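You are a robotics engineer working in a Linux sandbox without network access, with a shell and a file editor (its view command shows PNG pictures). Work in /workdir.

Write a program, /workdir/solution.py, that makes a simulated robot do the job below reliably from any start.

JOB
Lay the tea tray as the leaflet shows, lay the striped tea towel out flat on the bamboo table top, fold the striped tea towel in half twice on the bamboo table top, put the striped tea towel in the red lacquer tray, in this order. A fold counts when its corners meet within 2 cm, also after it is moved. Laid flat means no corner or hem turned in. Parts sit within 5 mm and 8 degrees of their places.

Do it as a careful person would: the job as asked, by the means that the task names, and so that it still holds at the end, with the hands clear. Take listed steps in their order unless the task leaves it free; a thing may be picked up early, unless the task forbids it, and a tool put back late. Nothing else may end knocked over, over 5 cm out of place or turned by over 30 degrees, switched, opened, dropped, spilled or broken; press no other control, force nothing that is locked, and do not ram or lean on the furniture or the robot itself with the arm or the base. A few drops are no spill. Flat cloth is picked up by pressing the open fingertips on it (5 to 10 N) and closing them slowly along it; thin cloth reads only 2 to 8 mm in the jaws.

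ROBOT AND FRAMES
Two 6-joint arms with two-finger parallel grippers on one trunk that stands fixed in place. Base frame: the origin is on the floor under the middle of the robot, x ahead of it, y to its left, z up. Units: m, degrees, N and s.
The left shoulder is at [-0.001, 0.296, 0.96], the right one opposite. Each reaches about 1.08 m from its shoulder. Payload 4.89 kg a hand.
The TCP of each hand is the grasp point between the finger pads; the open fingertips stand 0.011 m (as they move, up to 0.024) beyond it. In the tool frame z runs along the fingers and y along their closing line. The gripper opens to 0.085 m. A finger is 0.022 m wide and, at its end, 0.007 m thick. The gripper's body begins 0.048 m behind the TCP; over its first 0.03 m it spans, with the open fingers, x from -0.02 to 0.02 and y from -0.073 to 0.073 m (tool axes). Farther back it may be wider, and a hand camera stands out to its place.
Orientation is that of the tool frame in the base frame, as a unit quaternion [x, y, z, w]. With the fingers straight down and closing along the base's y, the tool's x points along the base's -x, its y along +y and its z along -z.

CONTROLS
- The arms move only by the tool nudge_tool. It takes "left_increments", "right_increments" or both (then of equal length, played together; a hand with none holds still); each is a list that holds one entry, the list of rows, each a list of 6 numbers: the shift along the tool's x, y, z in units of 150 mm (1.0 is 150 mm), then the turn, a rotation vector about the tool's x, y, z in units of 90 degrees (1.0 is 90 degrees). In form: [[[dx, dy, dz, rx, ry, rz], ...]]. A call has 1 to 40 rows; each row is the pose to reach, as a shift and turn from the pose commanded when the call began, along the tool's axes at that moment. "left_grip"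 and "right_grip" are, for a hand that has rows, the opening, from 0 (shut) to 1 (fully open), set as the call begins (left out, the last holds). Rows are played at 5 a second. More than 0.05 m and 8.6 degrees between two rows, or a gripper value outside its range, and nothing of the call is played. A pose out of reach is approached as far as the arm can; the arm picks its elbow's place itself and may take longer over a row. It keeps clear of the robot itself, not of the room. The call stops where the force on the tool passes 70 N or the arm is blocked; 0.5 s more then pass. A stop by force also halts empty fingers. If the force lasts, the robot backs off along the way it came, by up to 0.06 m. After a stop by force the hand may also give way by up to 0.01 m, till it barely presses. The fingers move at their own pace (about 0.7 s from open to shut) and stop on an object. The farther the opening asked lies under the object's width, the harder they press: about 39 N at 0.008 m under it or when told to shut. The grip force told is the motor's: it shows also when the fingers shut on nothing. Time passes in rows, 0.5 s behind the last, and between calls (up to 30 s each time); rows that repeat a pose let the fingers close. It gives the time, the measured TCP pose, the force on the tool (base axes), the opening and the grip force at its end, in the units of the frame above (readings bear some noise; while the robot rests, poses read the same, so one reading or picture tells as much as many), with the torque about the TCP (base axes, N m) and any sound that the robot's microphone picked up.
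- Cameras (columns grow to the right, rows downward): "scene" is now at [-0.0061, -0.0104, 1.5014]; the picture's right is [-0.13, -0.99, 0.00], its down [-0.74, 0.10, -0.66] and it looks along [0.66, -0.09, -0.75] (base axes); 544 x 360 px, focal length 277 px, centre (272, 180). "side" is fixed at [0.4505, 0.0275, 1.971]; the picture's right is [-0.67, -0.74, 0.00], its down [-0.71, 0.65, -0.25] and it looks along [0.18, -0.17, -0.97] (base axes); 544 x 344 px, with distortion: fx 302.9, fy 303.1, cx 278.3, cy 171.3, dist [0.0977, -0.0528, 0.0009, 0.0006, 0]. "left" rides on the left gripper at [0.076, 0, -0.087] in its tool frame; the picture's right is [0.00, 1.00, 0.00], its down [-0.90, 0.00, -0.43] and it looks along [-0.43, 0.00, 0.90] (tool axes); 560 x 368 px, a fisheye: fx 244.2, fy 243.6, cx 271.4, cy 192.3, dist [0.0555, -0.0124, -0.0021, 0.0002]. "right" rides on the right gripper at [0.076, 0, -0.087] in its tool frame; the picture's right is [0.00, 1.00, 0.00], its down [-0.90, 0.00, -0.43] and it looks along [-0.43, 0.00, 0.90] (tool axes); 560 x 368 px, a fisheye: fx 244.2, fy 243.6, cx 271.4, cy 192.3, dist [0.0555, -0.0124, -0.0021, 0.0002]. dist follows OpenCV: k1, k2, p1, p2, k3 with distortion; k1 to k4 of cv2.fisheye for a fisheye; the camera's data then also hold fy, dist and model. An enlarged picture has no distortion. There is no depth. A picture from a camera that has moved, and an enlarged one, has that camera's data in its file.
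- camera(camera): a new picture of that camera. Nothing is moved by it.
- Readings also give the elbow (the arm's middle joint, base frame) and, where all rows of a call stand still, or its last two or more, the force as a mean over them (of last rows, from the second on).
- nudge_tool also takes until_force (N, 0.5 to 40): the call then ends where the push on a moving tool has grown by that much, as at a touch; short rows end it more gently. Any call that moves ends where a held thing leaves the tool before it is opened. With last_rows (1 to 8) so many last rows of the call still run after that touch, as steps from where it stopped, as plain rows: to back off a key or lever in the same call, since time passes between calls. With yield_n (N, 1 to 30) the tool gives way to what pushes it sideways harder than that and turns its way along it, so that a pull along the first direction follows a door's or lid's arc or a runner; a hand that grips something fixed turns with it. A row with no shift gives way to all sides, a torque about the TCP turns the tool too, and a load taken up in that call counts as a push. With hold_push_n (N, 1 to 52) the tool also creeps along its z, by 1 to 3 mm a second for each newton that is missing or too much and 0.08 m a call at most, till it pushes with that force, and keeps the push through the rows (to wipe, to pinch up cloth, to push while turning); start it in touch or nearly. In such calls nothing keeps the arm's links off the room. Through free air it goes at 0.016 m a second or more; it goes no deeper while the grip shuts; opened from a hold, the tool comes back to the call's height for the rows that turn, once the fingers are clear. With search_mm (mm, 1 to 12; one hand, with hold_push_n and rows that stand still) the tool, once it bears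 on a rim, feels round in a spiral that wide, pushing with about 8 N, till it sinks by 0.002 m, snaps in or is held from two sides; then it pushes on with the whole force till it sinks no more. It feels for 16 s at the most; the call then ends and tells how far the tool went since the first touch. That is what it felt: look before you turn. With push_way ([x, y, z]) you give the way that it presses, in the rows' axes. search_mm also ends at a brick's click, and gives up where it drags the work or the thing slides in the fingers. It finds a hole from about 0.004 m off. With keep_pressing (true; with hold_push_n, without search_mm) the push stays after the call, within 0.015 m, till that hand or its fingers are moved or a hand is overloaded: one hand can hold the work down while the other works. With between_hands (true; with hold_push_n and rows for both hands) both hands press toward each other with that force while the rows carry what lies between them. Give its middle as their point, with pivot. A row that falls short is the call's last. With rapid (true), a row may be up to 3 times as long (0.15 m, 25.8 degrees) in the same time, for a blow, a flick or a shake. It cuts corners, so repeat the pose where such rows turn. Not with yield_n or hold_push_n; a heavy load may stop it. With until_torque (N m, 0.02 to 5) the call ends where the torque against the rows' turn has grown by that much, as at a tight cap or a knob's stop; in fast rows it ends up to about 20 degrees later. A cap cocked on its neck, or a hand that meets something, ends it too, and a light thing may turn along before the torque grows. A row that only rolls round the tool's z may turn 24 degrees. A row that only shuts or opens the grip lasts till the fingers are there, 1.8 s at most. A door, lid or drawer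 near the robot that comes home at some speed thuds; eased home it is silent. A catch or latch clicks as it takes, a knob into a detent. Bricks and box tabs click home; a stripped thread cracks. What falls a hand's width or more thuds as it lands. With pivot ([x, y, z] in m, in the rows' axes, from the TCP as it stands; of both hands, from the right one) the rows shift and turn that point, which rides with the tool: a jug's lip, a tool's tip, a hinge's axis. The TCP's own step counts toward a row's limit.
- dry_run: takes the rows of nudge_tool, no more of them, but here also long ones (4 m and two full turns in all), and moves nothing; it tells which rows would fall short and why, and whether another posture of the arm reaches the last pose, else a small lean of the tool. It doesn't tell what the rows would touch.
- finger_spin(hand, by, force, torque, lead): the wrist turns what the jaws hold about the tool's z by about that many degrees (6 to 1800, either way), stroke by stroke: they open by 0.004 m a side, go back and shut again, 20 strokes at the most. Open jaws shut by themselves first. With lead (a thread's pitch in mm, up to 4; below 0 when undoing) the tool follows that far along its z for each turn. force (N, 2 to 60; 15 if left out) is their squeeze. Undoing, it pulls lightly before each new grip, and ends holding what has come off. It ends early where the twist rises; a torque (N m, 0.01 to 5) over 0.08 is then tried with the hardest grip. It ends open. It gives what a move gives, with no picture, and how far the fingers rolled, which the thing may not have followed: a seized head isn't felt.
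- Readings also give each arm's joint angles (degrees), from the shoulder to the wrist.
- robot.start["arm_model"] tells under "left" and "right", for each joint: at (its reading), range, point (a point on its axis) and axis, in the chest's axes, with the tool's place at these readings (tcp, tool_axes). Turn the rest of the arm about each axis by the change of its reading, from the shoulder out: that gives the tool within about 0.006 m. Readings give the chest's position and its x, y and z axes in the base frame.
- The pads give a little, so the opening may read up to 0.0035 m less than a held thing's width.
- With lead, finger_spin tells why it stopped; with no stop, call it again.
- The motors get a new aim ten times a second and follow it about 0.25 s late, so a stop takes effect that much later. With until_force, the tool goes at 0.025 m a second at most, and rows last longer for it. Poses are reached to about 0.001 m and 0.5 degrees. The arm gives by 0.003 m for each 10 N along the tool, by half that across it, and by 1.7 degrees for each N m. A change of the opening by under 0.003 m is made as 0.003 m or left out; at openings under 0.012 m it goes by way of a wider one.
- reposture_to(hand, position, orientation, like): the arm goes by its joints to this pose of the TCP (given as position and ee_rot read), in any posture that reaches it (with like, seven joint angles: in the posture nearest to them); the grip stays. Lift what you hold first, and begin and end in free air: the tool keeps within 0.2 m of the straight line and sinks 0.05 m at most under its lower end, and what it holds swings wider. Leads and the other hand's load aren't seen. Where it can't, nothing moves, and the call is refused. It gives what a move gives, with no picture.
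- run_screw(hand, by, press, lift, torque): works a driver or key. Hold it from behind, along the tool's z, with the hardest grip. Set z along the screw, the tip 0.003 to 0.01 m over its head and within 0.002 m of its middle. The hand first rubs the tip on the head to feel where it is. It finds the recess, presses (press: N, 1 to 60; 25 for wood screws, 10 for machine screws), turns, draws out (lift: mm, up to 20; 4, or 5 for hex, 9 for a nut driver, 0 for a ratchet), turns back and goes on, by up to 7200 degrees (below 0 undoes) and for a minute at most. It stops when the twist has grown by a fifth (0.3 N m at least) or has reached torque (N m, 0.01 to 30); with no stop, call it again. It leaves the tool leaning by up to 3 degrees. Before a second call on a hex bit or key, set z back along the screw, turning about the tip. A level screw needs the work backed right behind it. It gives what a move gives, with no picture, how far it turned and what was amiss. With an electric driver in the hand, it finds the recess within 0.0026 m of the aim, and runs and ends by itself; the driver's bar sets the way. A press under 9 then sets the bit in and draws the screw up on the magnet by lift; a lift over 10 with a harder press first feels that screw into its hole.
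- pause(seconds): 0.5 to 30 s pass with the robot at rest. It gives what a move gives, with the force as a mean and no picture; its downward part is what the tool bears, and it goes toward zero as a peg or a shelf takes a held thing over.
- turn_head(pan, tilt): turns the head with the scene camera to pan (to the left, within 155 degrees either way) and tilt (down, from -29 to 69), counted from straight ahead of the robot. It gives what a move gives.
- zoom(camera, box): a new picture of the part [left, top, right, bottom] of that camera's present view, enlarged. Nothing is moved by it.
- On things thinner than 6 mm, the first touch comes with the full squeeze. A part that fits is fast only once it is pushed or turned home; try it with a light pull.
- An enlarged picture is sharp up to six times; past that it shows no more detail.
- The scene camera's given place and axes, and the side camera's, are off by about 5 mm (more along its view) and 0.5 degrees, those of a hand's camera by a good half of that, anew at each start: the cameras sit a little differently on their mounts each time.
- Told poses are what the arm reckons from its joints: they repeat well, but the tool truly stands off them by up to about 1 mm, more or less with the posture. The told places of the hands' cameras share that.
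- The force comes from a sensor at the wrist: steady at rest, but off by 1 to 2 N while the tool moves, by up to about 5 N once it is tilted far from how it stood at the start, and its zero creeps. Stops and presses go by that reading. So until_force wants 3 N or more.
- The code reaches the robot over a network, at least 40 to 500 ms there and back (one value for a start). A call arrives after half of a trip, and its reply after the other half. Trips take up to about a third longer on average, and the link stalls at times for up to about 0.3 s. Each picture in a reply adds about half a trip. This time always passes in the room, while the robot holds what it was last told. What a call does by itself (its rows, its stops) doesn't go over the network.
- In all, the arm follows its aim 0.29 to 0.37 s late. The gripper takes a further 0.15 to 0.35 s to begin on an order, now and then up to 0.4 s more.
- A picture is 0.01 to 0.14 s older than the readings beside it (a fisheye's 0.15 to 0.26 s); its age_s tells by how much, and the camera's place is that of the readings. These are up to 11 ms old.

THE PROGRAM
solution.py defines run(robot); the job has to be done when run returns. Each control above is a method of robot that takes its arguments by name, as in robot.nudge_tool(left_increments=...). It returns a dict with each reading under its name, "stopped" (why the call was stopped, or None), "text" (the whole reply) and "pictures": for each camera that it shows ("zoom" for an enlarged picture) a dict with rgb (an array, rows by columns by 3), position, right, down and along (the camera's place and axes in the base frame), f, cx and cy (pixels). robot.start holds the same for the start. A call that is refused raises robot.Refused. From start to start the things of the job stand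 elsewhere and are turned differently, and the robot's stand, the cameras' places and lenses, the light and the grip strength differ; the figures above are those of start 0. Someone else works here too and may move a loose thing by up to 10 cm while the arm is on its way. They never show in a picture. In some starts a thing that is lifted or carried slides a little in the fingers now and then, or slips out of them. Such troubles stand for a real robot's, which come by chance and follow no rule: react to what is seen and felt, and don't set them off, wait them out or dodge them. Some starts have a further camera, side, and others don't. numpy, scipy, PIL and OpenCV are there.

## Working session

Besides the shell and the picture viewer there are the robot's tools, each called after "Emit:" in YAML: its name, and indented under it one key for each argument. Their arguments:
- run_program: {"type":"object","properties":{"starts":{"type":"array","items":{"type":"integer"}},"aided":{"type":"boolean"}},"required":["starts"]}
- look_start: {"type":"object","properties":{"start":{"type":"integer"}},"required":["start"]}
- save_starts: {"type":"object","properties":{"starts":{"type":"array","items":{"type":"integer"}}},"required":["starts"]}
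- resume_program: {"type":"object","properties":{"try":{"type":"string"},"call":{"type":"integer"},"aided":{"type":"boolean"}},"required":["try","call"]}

Start 0 reads:
time_s: 0.0
left_position: [0.5598, 0.0246, 1.017]
left_ee_rot: [0.0, 1.0, 0.0, 0.0]
left_force: [0.0, 0.0, 0.0]
left_wrist_torque: [0.0, 0.0, 0.0]
left_gripper_width: 0.0853
left_gripper_force: 0.1
left_joint angles: [26.2, 19.8, 0.0, 85.0, 104.9, 90.0, 26.2]
left_elbow: [0.1861, 0.3501, 1.3599]
right_position: [0.4509, -0.3332, 1.0368]
right_ee_rot: [0.001, 1.0, 0.0, 0.0]
right_force: [0.0, 0.0, 0.0]
right_wrist_torque: [0.0, 0.0, 0.0]
right_gripper_width: 0.0853
right_gripper_force: 0.1
right_joint angles: [-7.1, -14.1, 0.0, 117.9, 103.8, 90.0, -7.0]
right_elbow: [-0.0419, -0.3999, 1.3722]
chest position: [-0.0001, 0.0002, 0.9599]
chest axes: [[1.0, 0.0, 0.0], [0.0, 1.0, 0.0], [0.0, 0.0, 1.0]]
head pan, tilt: [-7.5, 48.6]
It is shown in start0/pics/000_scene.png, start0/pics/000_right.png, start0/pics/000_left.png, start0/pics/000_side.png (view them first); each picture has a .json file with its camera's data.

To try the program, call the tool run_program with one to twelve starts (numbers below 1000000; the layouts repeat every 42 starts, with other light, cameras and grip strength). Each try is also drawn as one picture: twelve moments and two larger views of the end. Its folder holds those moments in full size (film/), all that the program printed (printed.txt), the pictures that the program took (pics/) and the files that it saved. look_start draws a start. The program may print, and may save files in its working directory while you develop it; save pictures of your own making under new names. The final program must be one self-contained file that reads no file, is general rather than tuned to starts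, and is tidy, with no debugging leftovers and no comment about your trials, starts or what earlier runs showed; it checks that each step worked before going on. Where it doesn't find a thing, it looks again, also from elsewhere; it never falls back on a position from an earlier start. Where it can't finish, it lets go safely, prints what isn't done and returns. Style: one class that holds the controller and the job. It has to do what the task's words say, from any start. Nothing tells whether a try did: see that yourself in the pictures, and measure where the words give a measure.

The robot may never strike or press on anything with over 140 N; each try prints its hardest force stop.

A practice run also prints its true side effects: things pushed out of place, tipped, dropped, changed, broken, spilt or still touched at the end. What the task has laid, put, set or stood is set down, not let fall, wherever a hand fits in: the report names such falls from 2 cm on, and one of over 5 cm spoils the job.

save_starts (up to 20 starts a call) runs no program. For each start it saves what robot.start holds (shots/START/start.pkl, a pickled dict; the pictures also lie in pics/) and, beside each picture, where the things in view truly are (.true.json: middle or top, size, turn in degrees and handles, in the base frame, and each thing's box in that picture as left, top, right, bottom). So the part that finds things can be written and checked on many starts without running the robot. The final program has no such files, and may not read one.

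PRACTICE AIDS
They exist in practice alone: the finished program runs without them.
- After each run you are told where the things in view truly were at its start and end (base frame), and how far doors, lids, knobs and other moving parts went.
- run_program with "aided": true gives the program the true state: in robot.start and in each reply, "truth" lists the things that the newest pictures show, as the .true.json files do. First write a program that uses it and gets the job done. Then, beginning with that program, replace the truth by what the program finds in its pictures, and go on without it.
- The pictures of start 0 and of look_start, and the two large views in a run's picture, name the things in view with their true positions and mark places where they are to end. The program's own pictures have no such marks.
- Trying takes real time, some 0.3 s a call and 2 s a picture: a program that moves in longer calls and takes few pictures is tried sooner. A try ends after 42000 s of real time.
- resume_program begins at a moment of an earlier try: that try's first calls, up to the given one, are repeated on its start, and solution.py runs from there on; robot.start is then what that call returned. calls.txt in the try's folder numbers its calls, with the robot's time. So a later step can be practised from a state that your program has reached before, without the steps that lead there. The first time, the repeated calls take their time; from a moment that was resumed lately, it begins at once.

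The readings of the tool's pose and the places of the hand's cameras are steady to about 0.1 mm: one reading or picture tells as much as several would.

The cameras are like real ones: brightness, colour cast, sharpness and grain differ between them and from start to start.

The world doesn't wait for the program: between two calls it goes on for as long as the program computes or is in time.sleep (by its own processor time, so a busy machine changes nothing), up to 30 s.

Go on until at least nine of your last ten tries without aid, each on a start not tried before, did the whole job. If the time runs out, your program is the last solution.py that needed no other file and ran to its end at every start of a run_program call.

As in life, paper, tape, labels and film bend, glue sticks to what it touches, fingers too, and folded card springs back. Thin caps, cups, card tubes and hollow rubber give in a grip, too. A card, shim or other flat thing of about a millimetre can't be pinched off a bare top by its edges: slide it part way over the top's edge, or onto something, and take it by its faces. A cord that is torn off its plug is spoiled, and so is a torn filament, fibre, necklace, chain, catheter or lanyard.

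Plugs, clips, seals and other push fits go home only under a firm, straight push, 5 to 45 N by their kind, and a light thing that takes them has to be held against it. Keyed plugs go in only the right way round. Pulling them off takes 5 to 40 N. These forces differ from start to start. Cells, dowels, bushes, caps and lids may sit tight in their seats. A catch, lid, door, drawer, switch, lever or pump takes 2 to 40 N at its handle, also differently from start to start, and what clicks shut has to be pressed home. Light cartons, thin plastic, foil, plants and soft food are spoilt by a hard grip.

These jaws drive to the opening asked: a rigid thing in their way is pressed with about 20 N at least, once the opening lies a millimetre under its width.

```bash
cd /workdir; ls -laR . | head -50; for f in start0/pics/*.json; do echo $f; cat $f; echo; done; nproc; python3 -V
```

```text
.:
total 16
drwxr-xr-x  4 agent agent 4096 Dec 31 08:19 .
drwxr-xr-x 22 root  root  4096 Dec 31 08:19 ..
drwxr-xr-x  2 agent agent 4096 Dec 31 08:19 pics
drwxr-xr-x  3 agent agent 4096 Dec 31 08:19 start0

./pics:
total 8
drwxr-xr-x 2 agent agent 4096 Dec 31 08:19 .
drwxr-xr-x 4 agent agent 4096 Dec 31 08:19 ..

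./start0:
total 12
drwxr-xr-x 3 agent agent 4096 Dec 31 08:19 .
drwxr-xr-x 4 agent agent 4096 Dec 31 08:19 ..
drwxr-xr-x 2 agent agent 4096 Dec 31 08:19 pics

./start0/pics:
total 1112
drwxr-xr-x 2 agent agent   4096 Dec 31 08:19 .
drwxr-xr-x 3 agent agent   4096 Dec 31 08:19 ..
-rw-r--r-- 1 agent agent    272 Jan  1  1970 000_left.json
-rw-r--r-- 1 agent agent 256539 Jan  1  1970 000_left.png
-rw-r--r-- 1 agent agent    272 Jan  1  1970 000_right.json
-rw-r--r-- 1 agent agent 301078 Jan  1  1970 000_right.png
-rw-r--r-- 1 agent agent    200 Jan  1  1970 000_scene.json
-rw-r--r-- 1 agent agent 263889 Jan  1  1970 000_scene.png
-rw-r--r-- 1 agent agent    275 Jan  1  1970 000_side.json
-rw-r--r-- 1 agent agent 283410 Jan  1  1970 000_side.png
start0/pics/000_left.json
{"position": [0.4829, 0.0251, 1.1044], "right": [0.0005, 1.0, 0.0008], "down": [0.9028, -0.0007, 0.4302], "along": [0.4302, 0.0004, -0.9028], "f": 244.2, "cx": 271.4, "cy": 192.3, "fy": 243.6, "dist": [0.0555, -0.0124, -0.0021, 0.0002], "model": "fisheye", "age_s": 0.223}
start0/pics/000_right.json
{"position": [0.3756, -0.3339, 1.1232], "right": [0.0014, 1.0, 0.0009], "down": [0.9028, -0.0017, 0.4301], "along": [0.4301, 0.0002, -0.9028], "f": 244.2, "cx": 271.4, "cy": 192.3, "fy": 243.6, "dist": [0.0555, -0.0124, -0.0021, 0.0002], "model": "fisheye", "age_s": 0.25}
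start0/pics/000_scene.json
{"position": [-0.0061, -0.0104, 1.5014], "right": [-0.1297, -0.9916, 0.0], "down": [-0.7434, 0.0972, -0.6617], "along": [0.6561, -0.0858, -0.7498], "f": 277.4, "cx": 272.0, "cy": 180.0, "age_s": 0.03}
start0/pics/000_side.json
{"position": [0.4505, 0.0275, 1.971], "right": [-0.6746, -0.7382, 0.0], "down": [-0.7149, 0.6533, -0.2492], "along": [0.184, -0.1681, -0.9684], "f": 302.9, "cx": 278.3, "cy": 171.3, "fy": 303.1, "dist": [0.0977, -0.0528, 0.0009, 0.0006, 0], "model": "radial", "age_s": 0.045}
2
Python 3.13.15
```

View /workdir/start0/pics/000_scene.png

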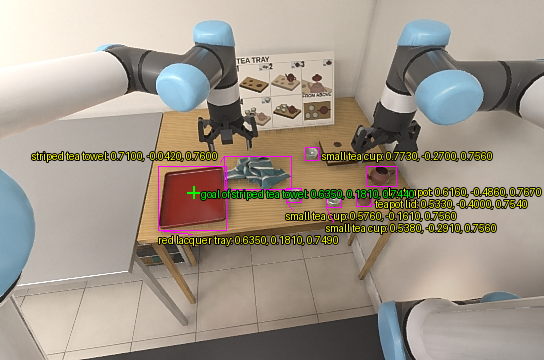

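View /workdir/start0/pics/000_side.png

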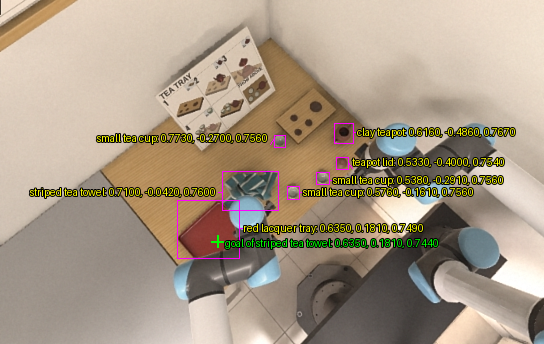

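View /workdir/start0/pics/000_left.png

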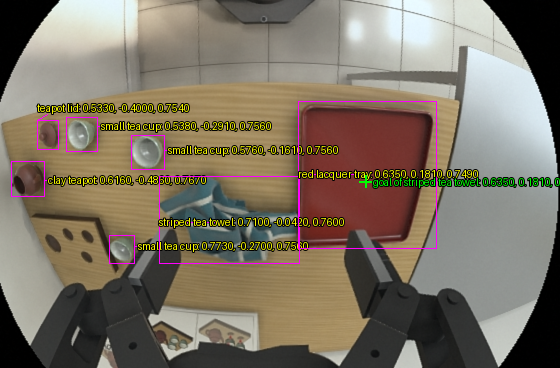

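View /workdir/start0/pics/000_right.png

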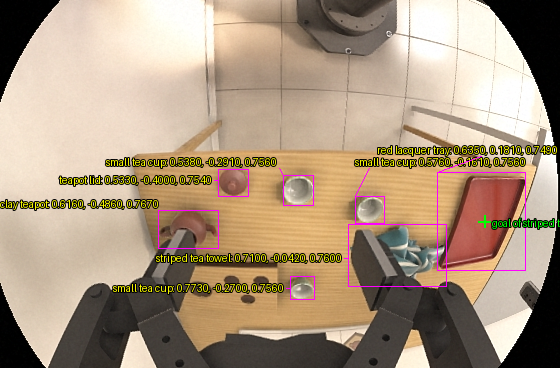

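Emit:
save_starts:
  starts: [0,1,2,3,4,5,6,7,8,9,10,11,12,13,14,15,16,17,18,19]

```text
shots/0: start.pkl, pics/000_scene.true.json, pics/000_right.true.json, pics/000_left.true.json, pics/000_side.true.json
shots/1: start.pkl, pics/000_scene.true.json, pics/000_right.true.json, pics/000_left.true.json, pics/000_side.true.json
shots/2: start.pkl, pics/000_scene.true.json, pics/000_right.true.json, pics/000_left.true.json, pics/000_side.true.json
shots/3: start.pkl, pics/000_scene.true.json, pics/000_right.true.json, pics/000_left.true.json, pics/000_side.true.json
shots/4: start.pkl, pics/000_scene.true.json, pics/000_right.true.json, pics/000_left.true.json, pics/000_side.true.json
shots/5: start.pkl, pics/000_scene.true.json, pics/000_right.true.json, pics/000_left.true.json, pics/000_side.true.json
shots/6: start.pkl, pics/000_scene.true.json, pics/000_right.true.json, pics/000_left.true.json, pics/000_side.true.json
shots/7: start.pkl, pics/000_scene.true.json, pics/000_right.true.json, pics/000_left.true.json, pics/000_side.true.json
shots/8: start.pkl, pics/000_scene.true.json, pics/000_right.true.json, pics/000_left.true.json, pics/000_side.true.json
shots/9: start.pkl, pics/000_scene.true.json, pics/000_right.true.json, pics/000_left.true.json, pics/000_side.true.json
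shots/10: start.pkl, pics/000_scene.true.json, pics/000_right.true.json, pics/000_left.true.json, pics/000_side.true.json
shots/11: start.pkl, pics/000_scene.true.json, pics/000_right.true.json, pics/000_left.true.json, pics/000_side.true.json
shots/12: start.pkl, pics/000_scene.true.json, pics/000_right.true.json, pics/000_left.true.json, pics/000_side.true.json
shots/13: start.pkl, pics/000_scene.true.json, pics/000_right.true.json, pics/000_left.true.json, pics/000_side.true.json
shots/14: start.pkl, pics/000_scene.true.json, pics/000_right.true.json, pics/000_left.true.json, pics/000_side.true.json
shots/15: start.pkl, pics/000_scene.true.json, pics/000_right.true.json, pics/000_left.true.json, pics/000_side.true.json
shots/16: start.pkl, pics/000_scene.true.json, pics/000_right.true.json, pics/000_left.true.json, pics/000_side.true.json
shots/17: start.pkl, pics/000_scene.true.json, pics/000_right.true.json, pics/000_left.true.json, pics/000_side.true.json
shots/18: start.pkl, pics/000_scene.true.json, pics/000_right.true.json, pics/000_left.true.json, pics/000_side.true.json
shots/19: start.pkl, pics/000_scene.true.json, pics/000_right.true.json, pics/000_left.true.json, pics/000_side.true.json
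```

```bash
cd /workdir; ls -R shots/0; cat shots/0/pics/000_scene.true.json; echo; python3 -c "
import pickle
s=pickle.load(open('shots/0/start.pkl','rb'))
for k,v in s.items():
    if k=='pictures':
        for c,p in v.items(): print(c,{a:(b if a!='rgb' else b.shape) for a,b in p.items()})
    else: print(k,':',v)
"; pip list 2>/dev/null; free -g
```

```text
shots/0:
pics
start.pkl

shots/0/pics:
000_left.json
000_left.png
000_left.true.json
000_right.json
000_right.png
000_right.true.json
000_scene.json
000_scene.png
000_scene.true.json
000_side.json
000_side.png
000_side.true.json
{"time_s": 0.0, "things": [{"name": "clay teapot", "centre": [0.616, -0.486, 0.767], "size": [0.12, 0.066, 0.055], "yaw": -85.0, "tilt": 0, "foot_top_z": [0.74, 0.795], "box": [366, 166, 396, 186]}, {"name": "teapot lid", "centre": [0.533, -0.4, 0.754], "size": [0.049, 0.049, 0.028], "yaw": -167.0, "tilt": 0, "foot_top_z": [0.74, 0.768], "box": [356, 194, 371, 206]}, {"name": "small tea cup", "centre": [0.576, -0.161, 0.756], "size": [0.05, 0.049, 0.033], "yaw": -163.0, "tilt": 0, "foot_top_z": [0.74, 0.773], "box": [286, 188, 301, 202]}, {"name": "small tea cup", "centre": [0.538, -0.291, 0.756], "size": [0.05, 0.049, 0.033], "yaw": 76.0, "tilt": 0, "foot_top_z": [0.74, 0.773], "box": [326, 192, 341, 207]}, {"name": "small tea cup", "centre": [0.773, -0.27, 0.756], "size": [0.05, 0.049, 0.033], "yaw": 49.0, "tilt": 0, "foot_top_z": [0.74, 0.773], "box": [305, 147, 318, 160]}, {"name": "striped tea towel", "centre": [0.71, -0.042, 0.76], "corners": [[0.622, -0.089, 0.766], [0.681, -0.174, 0.741], [0.8, 0.019, 0.741], [0.704, 0.074, 0.747]], "top_z": 0.798, "own_corners": [[0.745, 0.074, 0.741], [0.672, -0.015, 0.742], [0.694, -0.168, 0.741], [0.753, 0.017, 0.758]], "lies_open": 0.23, "box":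 [224, 156, 291, 189]}, {"name": "bamboo table top", "top": [0.834, -0.12, 0.74], "size": [0.93, 0.69], "yaw": -90.0}, {"name": "towel tray", "top": [0.635, 0.181, 0.744], "size": [0.207, 0.237], "yaw": -89.0}, {"name": "red lacquer tray", "centre": [0.635, 0.181, 0.749], "size": [0.215, 0.245, 0.018], "yaw": -89.0, "tilt": 0, "foot_top_z": [0.74, 0.758], "box": [158, 166, 226, 230]}]}
stopped : None
text : time_s: 0.0
left_position: [0.5598, 0.0246, 1.017]
left_ee_rot: [0.0, 1.0, 0.0, 0.0]
left_force: [0.0, 0.0, 0.0]
left_wrist_torque: [0.0, 0.0, 0.0]
left_gripper_width: 0.0853
left_gripper_force: 0.1
left_joint angles: [26.2, 19.8, 0.0, 85.0, 104.9, 90.0, 26.2]
left_elbow: [0.1861, 0.3501, 1.3599]
right_position: [0.4509, -0.3332, 1.0368]
right_ee_rot: [0.001, 1.0, 0.0, 0.0]
right_force: [0.0, 0.0, 0.0]
right_wrist_torque: [0.0, 0.0, 0.0]
right_gripper_width: 0.0853
right_gripper_force: 0.1
right_joint angles: [-7.1, -14.1, 0.0, 117.9, 103.8, 90.0, -7.0]
right_elbow: [-0.0419, -0.3999, 1.3722]
chest position: [-0.0001, 0.0002, 0.9599]
chest axes: [[1.0, 0.0, 0.0], [0.0, 1.0, 0.0], [0.0, 0.0, 1.0]]
head pan, tilt: [-7.5, 48.6]
time_s : 0.0
left_position : [0.5598, 0.0246, 1.017]
left_ee_rot : [0.0, 1.0, 0.0, 0.0]
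left_force : [0.0, 0.0, 0.0]
left_wrist_torque : [0.0, 0.0, 0.0]
left_gripper_width : 0.0853
left_gripper_force : 0.1
left_joint angles : [26.2, 19.8, 0.0, 85.0, 104.9, 90.0, 26.2]
left_elbow : [0.1861, 0.3501, 1.3599]
right_position : [0.4509, -0.3332, 1.0368]
right_ee_rot : [0.001, 1.0, 0.0, 0.0]
right_force : [0.0, 0.0, 0.0]
right_wrist_torque : [0.0, 0.0, 0.0]
right_gripper_width : 0.0853
right_gripper_force : 0.1
right_joint angles : [-7.1, -14.1, 0.0, 117.9, 103.8, 90.0, -7.0]
right_elbow : [-0.0419, -0.3999, 1.3722]
chest position : [-0.0001, 0.0002, 0.9599]
chest axes : [[1.0, 0.0, 0.0], [0.0, 1.0, 0.0], [0.0, 0.0, 1.0]]
head pan, tilt : [-7.5, 48.6]
scene {'position': array([-0.0061, -0.0104,  1.5014]), 'right': array([-0.1297, -0.9916,  0.    ]), 'down': array([-0.7434,  0.0972, -0.6617]), 'along': array([ 0.6561, -0.0858, -0.7498]), 'f': 277.4, 'cx': 272.0, 'cy': 180.0, 'age_s': 0.03, 'rgb': (360, 544, 3)}
right {'position': array([ 0.3756, -0.3339,  1.1232]), 'right': array([1.4e-03, 1.0e+00, 9.0e-04]), 'down': array([ 0.9028, -0.0017,  0.4301]), 'along': array([ 4.301e-01,  2.000e-04, -9.028e-01]), 'f': 244.2, 'cx': 271.4, 'cy': 192.3, 'fy': 243.6, 'dist': array([ 0.0555, -0.0124, -0.0021,  0.0002]), 'model': 'fisheye', 'age_s': 0.25, 'rgb': (368, 560, 3)}
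left {'position': array([0.4829, 0.0251, 1.1044]), 'right': array([5.e-04, 1.e+00, 8.e-04]), 'down': array([ 9.028e-01, -7.000e-04,  4.302e-01]), 'along': array([ 4.302e-01,  4.000e-04, -9.028e-01]), 'f': 244.2, 'cx': 271.4, 'cy': 192.3, 'fy': 243.6, 'dist': array([ 0.0555, -0.0124, -0.0021,  0.0002]), 'model': 'fisheye', 'age_s': 0.223, 'rgb': (368, 560, 3)}
side {'position': array([0.4505, 0.0275, 1.971 ]), 'right': array([-0.6746, -0.7382,  0.    ]), 'down': array([-0.7149,  0.6533, -0.2492]), 'along': array([ 0.184 , -0.1681, -0.9684]), 'f': 302.9, 'cx': 278.3, 'cy': 171.3, 'fy': 303.1, 'dist': array([ 0.0977, -0.0528,  0.0009,  0.0006,  0.    ]), 'model': 'radial', 'age_s': 0.045, 'rgb': (344, 544, 3)}
arm_model : {'left': {'at': [26.2, 19.83, 0.0, 85.04, 104.85, 90.0, 26.18], 'range': [[-170.0, 170.0], [-95.0, 112.0], [0.0, 0.0], [2.0, 164.0], [-66.0, 273.0], [-170.0, 170.0], [-175.0, 175.0]], 'point': [[0.06, 0.42, 0.0], [-0.0009, 0.2962, 0.0], [-0.0009, 0.2962, 0.0], [0.1863, 0.3501, 0.3998], [0.5262, 0.1828, 0.2992], [0.4702, 0.0688, 0.2992], [0.5599, 0.0247, 0.1992]], 'axis': [[0.0, 0.0, -1.0], [0.4415, 0.8973, 0.0], [0.0, 0.0, 0.0], [0.4415, 0.8973, 0.0], [-0.4415, -0.8973, 0.0], [0.8973, -0.4415, -0.0003], [0.0002, -0.0002, 1.0]], 'slides': [False, False, False, False, False, False, False], 'tcp': [0.5598, 0.0247, 0.0571], 'tool_axes': [[-1.0, 0.0003, 0.0002], [0.0003, 1.0, 0.0002], [-0.0002, 0.0002, -1.0]]}, 'right': {'at': [-7.06, -14.06, 0.0, 117.88, 103.79, 89.96, -6.99], 'range': [[-170.0, 170.0], [-95.0, 112.0], [0.0, 0.0], [2.0, 164.0], [-66.0, 273.0], [-170.0, 170.0], [-175.0, 175.0]], 'point': [[0.06, -0.42, 0.0], [0.077, -0.283, 0.0], [0.077, -0.283, 0.0], [-0.0416, -0.4004, 0.4123], [0.3362, -0.4472, 0.3186], [0.3518, -0.3211, 0.3186], [0.451, -0.3334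, 0.2186]], 'axis': [[0.0, 0.0, 1.0], [0.123, 0.9924, 0.0], [0.0, 0.0, 0.0], [0.123, 0.9924, 0.0], [-0.123, -0.9924, 0.0], [-0.9924, 0.123, 0.0005], [-0.0004, 0.0007, -1.0]], 'slides': [False, False, False, False, False, False, False], 'tcp': [0.4509, -0.3333, 0.0765], 'tool_axes': [[-1.0, 0.0013, 0.0004], [0.0013, 1.0, 0.0007], [-0.0004, 0.0007, -1.0]]}}
               total        used        free      shared  buff/cache   available
Mem:               3           0           3           0           0           3
Swap:              0           0           0
```

Emit:
save_starts:
  starts: [20,21,22,23,24,25,26,27,28,29,30,31]

```text
shots/20: start.pkl, pics/000_scene.true.json, pics/000_right.true.json, pics/000_left.true.json, pics/000_side.true.json
shots/21: start.pkl, pics/000_scene.true.json, pics/000_right.true.json, pics/000_left.true.json, pics/000_side.true.json
shots/22: start.pkl, pics/000_scene.true.json, pics/000_right.true.json, pics/000_left.true.json, pics/000_side.true.json
shots/23: start.pkl, pics/000_scene.true.json, pics/000_right.true.json, pics/000_left.true.json, pics/000_side.true.json
shots/24: start.pkl, pics/000_scene.true.json, pics/000_right.true.json, pics/000_left.true.json, pics/000_side.true.json
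shots/25: start.pkl, pics/000_scene.true.json, pics/000_right.true.json, pics/000_left.true.json, pics/000_side.true.json
shots/26: start.pkl, pics/000_scene.true.json, pics/000_right.true.json, pics/000_left.true.json, pics/000_side.true.json
shots/27: start.pkl, pics/000_scene.true.json, pics/000_right.true.json, pics/000_left.true.json, pics/000_side.true.json
shots/28: start.pkl, pics/000_scene.true.json, pics/000_right.true.json, pics/000_left.true.json, pics/000_side.true.json
shots/29: start.pkl, pics/000_scene.true.json, pics/000_right.true.json, pics/000_left.true.json, pics/000_side.true.json
shots/30: start.pkl, pics/000_scene.true.json, pics/000_right.true.json, pics/000_left.true.json, pics/000_side.true.json
shots/31: start.pkl, pics/000_scene.true.json, pics/000_right.true.json, pics/000_left.true.json, pics/000_side.true.json
```

```bash
cd /workdir; mkdir -p dev view; cat > dev/montage.py <<'E'
import sys
from PIL import Image, ImageDraw
def montage(files,out,cols=3,scale=1.0,labels=None):
    ims=[Image.open(f).convert('RGB') if isinstance(f,str) else Image.fromarray(f) for f in files]
    w=int(max(i.width for i in ims)*scale);h=int(max(i.height for i in ims)*scale)
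    rows=(len(ims)+cols-1)//cols
    M=Image.new('RGB',(w*cols,h*rows))
    for k,i in enumerate(ims):
        i=i.resize((int(i.width*scale),int(i.height*scale)),Image.LANCZOS)
        d=ImageDraw.Draw(i)
        t=labels[k] if labels else (files[k][-34:] if isinstance(files[k],str) else str(k))
        d.rectangle((0,0,6*len(t)+4,12),fill=(0,0,0));d.text((2,0),t,fill=(255,255,0))
        M.paste(i,((k%cols)*w,(k//cols)*h))
    M.save(out)
if __name__=='__main__':
    montage(sys.argv[4:],sys.argv[1],int(sys.argv[2]),float(sys.argv[3]))
E
python3 dev/montage.py view/m.jpg 3 1 $(for i in $(seq 0 11); do echo shots/$i/pics/000_scene.png; done)
python3 dev/montage.py view/m2.jpg 3 1 $(for i in $(seq 12 23); do echo shots/$i/pics/000_scene.png; done)
python3 -c "
import json,glob
for i in range(32):
    T={}
    for f in glob.glob(f'shots/{i}/pics/*.true.json'):
        for t in json.load(open(f))['things']:
            T[t['name'],tuple(t.get('centre',t.get('top')))]=t
    print('--',i)
    if i>7: 
        print(' | '.join(f\"{k[0][:12]} {t.get('size')}\" for k,t in sorted(T.items()) if 'towel' not in k[0]))
        continue
    for k,t in sorted(T.items()):
        print(' ',k[0],k[1],t.get('size'),t.get('yaw'),t.get('lies_open',''),t.get('top_z',''))
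"; python3 -c "import cv2,scipy,numpy;print(cv2.__version__,scipy.__version__,numpy.__version__)"; python3 -c "import matplotlib"; which gcc g++
```

```text
-- 0
  bamboo table top (0.834, -0.12, 0.74) [0.93, 0.69] -90.0  
  clay teapot (0.616, -0.486, 0.767) [0.12, 0.066, 0.055] -85.0  
  red lacquer tray (0.635, 0.181, 0.749) [0.215, 0.245, 0.018] -89.0  
  small tea cup (0.538, -0.291, 0.756) [0.05, 0.049, 0.033] 76.0  
  small tea cup (0.576, -0.161, 0.756) [0.05, 0.049, 0.033] -163.0  
  small tea cup (0.773, -0.27, 0.756) [0.05, 0.049, 0.033] 49.0  
  striped tea towel (0.71, -0.042, 0.76) None None 0.23 0.798
  teapot lid (0.533, -0.4, 0.754) [0.049, 0.049, 0.028] -167.0  
  towel tray (0.635, 0.181, 0.744) [0.207, 0.237] -89.0  
-- 1
  bamboo table top (0.784, -0.12, 0.74) [0.93, 0.69] -90.0  
  clay teapot (0.612, -0.509, 0.767) [0.12, 0.066, 0.055] -91.0  
  red lacquer tray (0.742, 0.211, 0.749) [0.215, 0.245, 0.018] -95.0  
  small tea cup (0.524, -0.298, 0.756) [0.05, 0.049, 0.033] -47.0  
  small tea cup (0.536, -0.39, 0.756) [0.05, 0.049, 0.033] 178.0  
  small tea cup (0.673, -0.272, 0.756) [0.05, 0.049, 0.033] -68.0  
  striped tea towel (0.709, -0.121, 0.761) None None 0.24 0.815
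  tea tray (0.734, -0.435, 0.751) [0.225, 0.14, 0.023] -90.0  
  teapot lid (0.52, -0.518, 0.754) [0.049, 0.049, 0.028] 174.0  
  towel tray (0.742, 0.211, 0.744) [0.207, 0.237] -95.0  
-- 2
  bamboo table top (0.784, -0.12, 0.74) [0.93, 0.69] -90.0  
  clay teapot (0.604, -0.494, 0.767) [0.12, 0.066, 0.055] -87.0  
  red lacquer tray (0.639, 0.199, 0.749) [0.215, 0.245, 0.018] -103.0  
  small tea cup (0.503, -0.316, 0.756) [0.05, 0.049, 0.033] -95.0  
  small tea cup (0.572, -0.367, 0.756) [0.05, 0.049, 0.033] -180.0  
  small tea cup (0.616, -0.247, 0.756) [0.05, 0.049, 0.033] -159.0  
  striped tea towel (0.78, -0.132, 0.759) None None 0.22 0.812
  tea tray (0.734, -0.435, 0.751) [0.225, 0.14, 0.023] -90.0  
  teapot lid (0.499, -0.543, 0.754) [0.049, 0.049, 0.028] -34.0  
  towel tray (0.639, 0.199, 0.744) [0.207, 0.237] -103.0  
-- 3
  clay teapot (0.504, -0.56, 0.767) [0.12, 0.066, 0.055] -89.0  
  red lacquer tray (0.545, 0.129, 0.749) [0.215, 0.245, 0.018] -88.0  
  small tea cup (0.432, -0.44, 0.756) [0.05, 0.049, 0.033] -9.0  
  small tea cup (0.501, -0.226, 0.756) [0.05, 0.049, 0.033] 33.0  
  small tea cup (0.512, -0.445, 0.756) [0.05, 0.049, 0.033] 67.0  
  striped tea towel (0.705, -0.121, 0.763) None None 0.26 0.815
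  teapot lid (0.438, -0.346, 0.754) [0.049, 0.049, 0.028] 131.0  
  towel tray (0.545, 0.129, 0.744) [0.207, 0.237] -88.0  
-- 4
  bamboo table top (0.784, -0.12, 0.74) [0.93, 0.69] -90.0  
  clay teapot (0.586, -0.478, 0.767) [0.12, 0.066, 0.055] -97.0  
  red lacquer tray (0.718, 0.2, 0.749) [0.215, 0.245, 0.018] -95.0  
  small tea cup (0.546, -0.186, 0.756) [0.05, 0.049, 0.033] 105.0  
  small tea cup (0.608, -0.259, 0.756) [0.05, 0.049, 0.033] -179.0  
  small tea cup (0.708, -0.261, 0.756) [0.05, 0.049, 0.033] -96.0  
  striped tea towel (0.73, -0.127, 0.762) None None 0.21 0.818
  tea tray (0.734, -0.435, 0.751) [0.225, 0.14, 0.023] -90.0  
  teapot lid (0.485, -0.519, 0.754) [0.049, 0.049, 0.028] 23.0  
  towel tray (0.718, 0.2, 0.744) [0.207, 0.237] -95.0  
-- 5
  bamboo table top (0.884, -0.22, 0.74) [0.93, 0.69] -90.0  
  clay teapot (0.679, -0.547, 0.767) [0.12, 0.066, 0.055] 61.0  
  red lacquer tray (0.781, 0.077, 0.749) [0.215, 0.245, 0.018] -109.0  
  small tea cup (0.552, -0.524, 0.756) [0.05, 0.049, 0.033] 69.0  
  small tea cup (0.609, -0.358, 0.756) [0.05, 0.049, 0.033] 66.0  
  small tea cup (0.712, -0.301, 0.756) [0.05, 0.049, 0.033] 77.0  
  striped tea towel (0.787, -0.189, 0.76) None None 0.24 0.815
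  teapot lid (0.572, -0.613, 0.754) [0.049, 0.049, 0.028] 145.0  
  towel tray (0.781, 0.077, 0.744) [0.207, 0.237] -109.0  
-- 6
  bamboo table top (0.884, -0.22, 0.74) [0.93, 0.69] -90.0  
  clay teapot (0.687, -0.609, 0.767) [0.12, 0.066, 0.055] 62.0  
  red lacquer tray (0.725, 0.075, 0.749) [0.215, 0.245, 0.018] -86.0  
  small tea cup (0.581, -0.49, 0.756) [0.05, 0.049, 0.033] -111.0  
  small tea cup (0.666, -0.449, 0.756) [0.05, 0.049, 0.033] 121.0  
  small tea cup (0.772, -0.358, 0.756) [0.05, 0.049, 0.033] 86.0  
  striped tea towel (0.81, -0.229, 0.762) None None 0.25 0.818
  teapot lid (0.559, -0.62, 0.754) [0.049, 0.049, 0.028] -34.0  
  towel tray (0.725, 0.075, 0.744) [0.207, 0.237] -86.0  
-- 7
  bamboo table top (0.784, -0.12, 0.74) [0.93, 0.69] -90.0  
  clay teapot (0.611, -0.482, 0.767) [0.12, 0.066, 0.055] -93.0  
  red lacquer tray (0.665, 0.193, 0.749) [0.215, 0.245, 0.018] -81.0  
  small tea cup (0.523, -0.408, 0.756) [0.05, 0.049, 0.033] 121.0  
  small tea cup (0.571, -0.313, 0.756) [0.05, 0.049, 0.033] -130.0  
  small tea cup (0.594, -0.199, 0.756) [0.05, 0.049, 0.033] -47.0  
  striped tea towel (0.741, -0.169, 0.759) None None 0.27 0.806
  tea tray (0.734, -0.435, 0.751) [0.225, 0.14, 0.023] -90.0  
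  teapot lid (0.523, -0.516, 0.754) [0.049, 0.049, 0.028] 176.0  
  towel tray (0.665, 0.193, 0.744) [0.207, 0.237] -81.0  
-- 8
bamboo table [0.93, 0.69] | clay teapot [0.12, 0.066, 0.055] | red lacquer  [0.215, 0.245, 0.018] | small tea cu [0.05, 0.049, 0.033] | small tea cu [0.05, 0.049, 0.033] | small tea cu [0.05, 0.049, 0.033] | teapot lid [0.049, 0.049, 0.028]
-- 9
bamboo table [0.93, 0.69] | clay teapot [0.12, 0.066, 0.055] | red lacquer  [0.215, 0.245, 0.018] | small tea cu [0.05, 0.049, 0.033] | small tea cu [0.05, 0.049, 0.033] | small tea cu [0.05, 0.049, 0.033] | tea tray [0.225, 0.14, 0.023] | teapot lid [0.049, 0.049, 0.028]
-- 10
bamboo table [0.93, 0.69] | clay teapot [0.12, 0.066, 0.055] | red lacquer  [0.215, 0.245, 0.018] | small tea cu [0.05, 0.049, 0.033] | small tea cu [0.05, 0.049, 0.033] | small tea cu [0.05, 0.049, 0.033] | tea tray [0.225, 0.14, 0.023] | teapot lid [0.049, 0.049, 0.028]
-- 11
bamboo table [0.93, 0.69] | clay teapot [0.12, 0.066, 0.055] | red lacquer  [0.215, 0.245, 0.018] | small tea cu [0.05, 0.049, 0.033] | small tea cu [0.05, 0.049, 0.033] | small tea cu [0.05, 0.049, 0.033] | tea tray [0.225, 0.14, 0.023] | teapot lid [0.049, 0.049, 0.028]
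-- 12
bamboo table [0.93, 0.69] | clay teapot [0.12, 0.066, 0.055] | red lacquer  [0.215, 0.245, 0.018] | small tea cu [0.05, 0.049, 0.033] | small tea cu [0.05, 0.049, 0.033] | small tea cu [0.05, 0.049, 0.033] | tea tray [0.225, 0.14, 0.023] | teapot lid [0.049, 0.049, 0.028]
-- 13
bamboo table [0.93, 0.69] | clay teapot [0.12, 0.066, 0.055] | red lacquer  [0.215, 0.245, 0.018] | small tea cu [0.05, 0.049, 0.033] | small tea cu [0.05, 0.049, 0.033] | small tea cu [0.05, 0.049, 0.033] | tea tray [0.225, 0.14, 0.023] | teapot lid [0.049, 0.049, 0.028]
-- 14
bamboo table [0.93, 0.69] | clay teapot [0.12, 0.066, 0.055] | red lacquer  [0.215, 0.245, 0.018] | small tea cu [0.05, 0.049, 0.033] | small tea cu [0.05, 0.049, 0.033] | small tea cu [0.05, 0.049, 0.033] | tea tray [0.225, 0.14, 0.023] | teapot lid [0.049, 0.049, 0.028]
-- 15
bamboo table [0.93, 0.69] | clay teapot [0.12, 0.066, 0.055] | red lacquer  [0.215, 0.245, 0.018] | small tea cu [0.05, 0.049, 0.033] | small tea cu [0.05, 0.049, 0.033] | small tea cu [0.05, 0.049, 0.033] | tea tray [0.225, 0.14, 0.023] | teapot lid [0.049, 0.049, 0.028]
-- 16
bamboo table [0.93, 0.69] | clay teapot [0.12, 0.066, 0.055] | red lacquer  [0.215, 0.245, 0.018] | small tea cu [0.05, 0.049, 0.033] | small tea cu [0.05, 0.049, 0.033] | small tea cu [0.05, 0.049, 0.033] | tea tray [0.225, 0.14, 0.023] | teapot lid [0.049, 0.049, 0.028]
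-- 17
bamboo table [0.93, 0.69] | clay teapot [0.12, 0.066, 0.055] | red lacquer  [0.215, 0.245, 0.018] | small tea cu [0.05, 0.049, 0.033] | small tea cu [0.05, 0.049, 0.033] | small tea cu [0.05, 0.049, 0.033] | tea tray [0.225, 0.14, 0.023] | teapot lid [0.049, 0.049, 0.028]
-- 18
bamboo table [0.93, 0.69] | clay teapot [0.12, 0.066, 0.055] | red lacquer  [0.215, 0.245, 0.018] | small tea cu [0.05, 0.049, 0.033] | small tea cu [0.05, 0.049, 0.033] | small tea cu [0.05, 0.049, 0.033] | tea tray [0.225, 0.14, 0.023] | teapot lid [0.049, 0.049, 0.028]
-- 19
bamboo table [0.93, 0.69] | clay teapot [0.12, 0.066, 0.055] | red lacquer  [0.215, 0.245, 0.018] | small tea cu [0.05, 0.049, 0.033] | small tea cu [0.05, 0.049, 0.033] | small tea cu [0.05, 0.049, 0.033] | tea tray [0.225, 0.14, 0.023] | teapot lid [0.049, 0.049, 0.028]
-- 20
bamboo table [0.93, 0.69] | clay teapot [0.12, 0.066, 0.055] | red lacquer  [0.215, 0.245, 0.018] | small tea cu [0.05, 0.049, 0.033] | small tea cu [0.05, 0.049, 0.033] | small tea cu [0.05, 0.049, 0.033] | teapot lid [0.049, 0.049, 0.028]
-- 21
bamboo table [0.93, 0.69] | clay teapot [0.12, 0.066, 0.055] | leaflet [0.42, 0.193, 0.265] | red lacquer  [0.215, 0.245, 0.018] | small tea cu [0.05, 0.049, 0.033] | small tea cu [0.05, 0.049, 0.033] | small tea cu [0.05, 0.049, 0.033] | tea tray [0.225, 0.14, 0.023] | teapot lid [0.049, 0.049, 0.028]
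-- 22
bamboo table [0.93, 0.69] | clay teapot [0.12, 0.066, 0.055] | red lacquer  [0.215, 0.245, 0.018] | small tea cu [0.05, 0.049, 0.033] | small tea cu [0.05, 0.049, 0.033] | small tea cu [0.05, 0.049, 0.033] | tea tray [0.225, 0.14, 0.023] | teapot lid [0.049, 0.049, 0.028]
-- 23
bamboo table [0.93, 0.69] | clay teapot [0.12, 0.066, 0.055] | red lacquer  [0.215, 0.245, 0.018] | small tea cu [0.05, 0.049, 0.033] | small tea cu [0.05, 0.049, 0.033] | small tea cu [0.05, 0.049, 0.033] | teapot lid [0.049, 0.049, 0.028]
-- 24
bamboo table [0.93, 0.69] | clay teapot [0.12, 0.066, 0.055] | red lacquer  [0.215, 0.245, 0.018] | small tea cu [0.05, 0.049, 0.033] | small tea cu [0.05, 0.049, 0.033] | small tea cu [0.05, 0.049, 0.033] | tea tray [0.225, 0.14, 0.023] | teapot lid [0.049, 0.049, 0.028]
-- 25
bamboo table [0.93, 0.69] | clay teapot [0.12, 0.066, 0.055] | red lacquer  [0.215, 0.245, 0.018] | small tea cu [0.05, 0.049, 0.033] | small tea cu [0.05, 0.049, 0.033] | small tea cu [0.05, 0.049, 0.033] | teapot lid [0.049, 0.049, 0.028]
-- 26
bamboo table [0.93, 0.69] | clay teapot [0.12, 0.066, 0.055] | red lacquer  [0.215, 0.245, 0.018] | small tea cu [0.05, 0.049, 0.033] | small tea cu [0.05, 0.049, 0.033] | small tea cu [0.05, 0.049, 0.033] | teapot lid [0.049, 0.049, 0.028]
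-- 27
bamboo table [0.93, 0.69] | clay teapot [0.12, 0.066, 0.055] | red lacquer  [0.215, 0.245, 0.018] | small tea cu [0.05, 0.049, 0.033] | small tea cu [0.05, 0.049, 0.033] | small tea cu [0.05, 0.049, 0.033] | teapot lid [0.049, 0.049, 0.028]
-- 28
bamboo table [0.93, 0.69] | clay teapot [0.12, 0.066, 0.055] | red lacquer  [0.215, 0.245, 0.018] | small tea cu [0.05, 0.049, 0.033] | small tea cu [0.05, 0.049, 0.033] | small tea cu [0.05, 0.049, 0.033] | teapot lid [0.049, 0.049, 0.028]
-- 29
bamboo table [0.93, 0.69] | clay teapot [0.12, 0.066, 0.055] | red lacquer  [0.215, 0.245, 0.018] | small tea cu [0.05, 0.049, 0.033] | small tea cu [0.05, 0.049, 0.033] | small tea cu [0.05, 0.049, 0.033] | tea tray [0.225, 0.14, 0.023] | teapot lid [0.049, 0.049, 0.028]
-- 30
bamboo table [0.93, 0.69] | clay teapot [0.12, 0.066, 0.055] | red lacquer  [0.215, 0.245, 0.018] | small tea cu [0.05, 0.049, 0.033] | small tea cu [0.05, 0.049, 0.033] | small tea cu [0.05, 0.049, 0.033] | teapot lid [0.049, 0.049, 0.028]
-- 31
bamboo table [0.93, 0.69] | clay teapot [0.12, 0.066, 0.055] | small tea cu [0.05, 0.049, 0.033] | small tea cu [0.05, 0.049, 0.033] | small tea cu [0.05, 0.049, 0.033] | teapot lid [0.049, 0.049, 0.028]
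4.12.0 1.16.1 2.3.5Traceback (most recent call last):
  File "<string>", line 1, in <module>
    import matplotlib
ModuleNotFoundError: No module named 'matplotlib'
which: no gcc in (/usr/local/sbin:/usr/local/bin:/usr/sbin:/usr/bin:/sbin:/bin)
which: no g++ in (/usr/local/sbin:/usr/local/bin:/usr/sbin:/usr/bin:/sbin:/bin)
```

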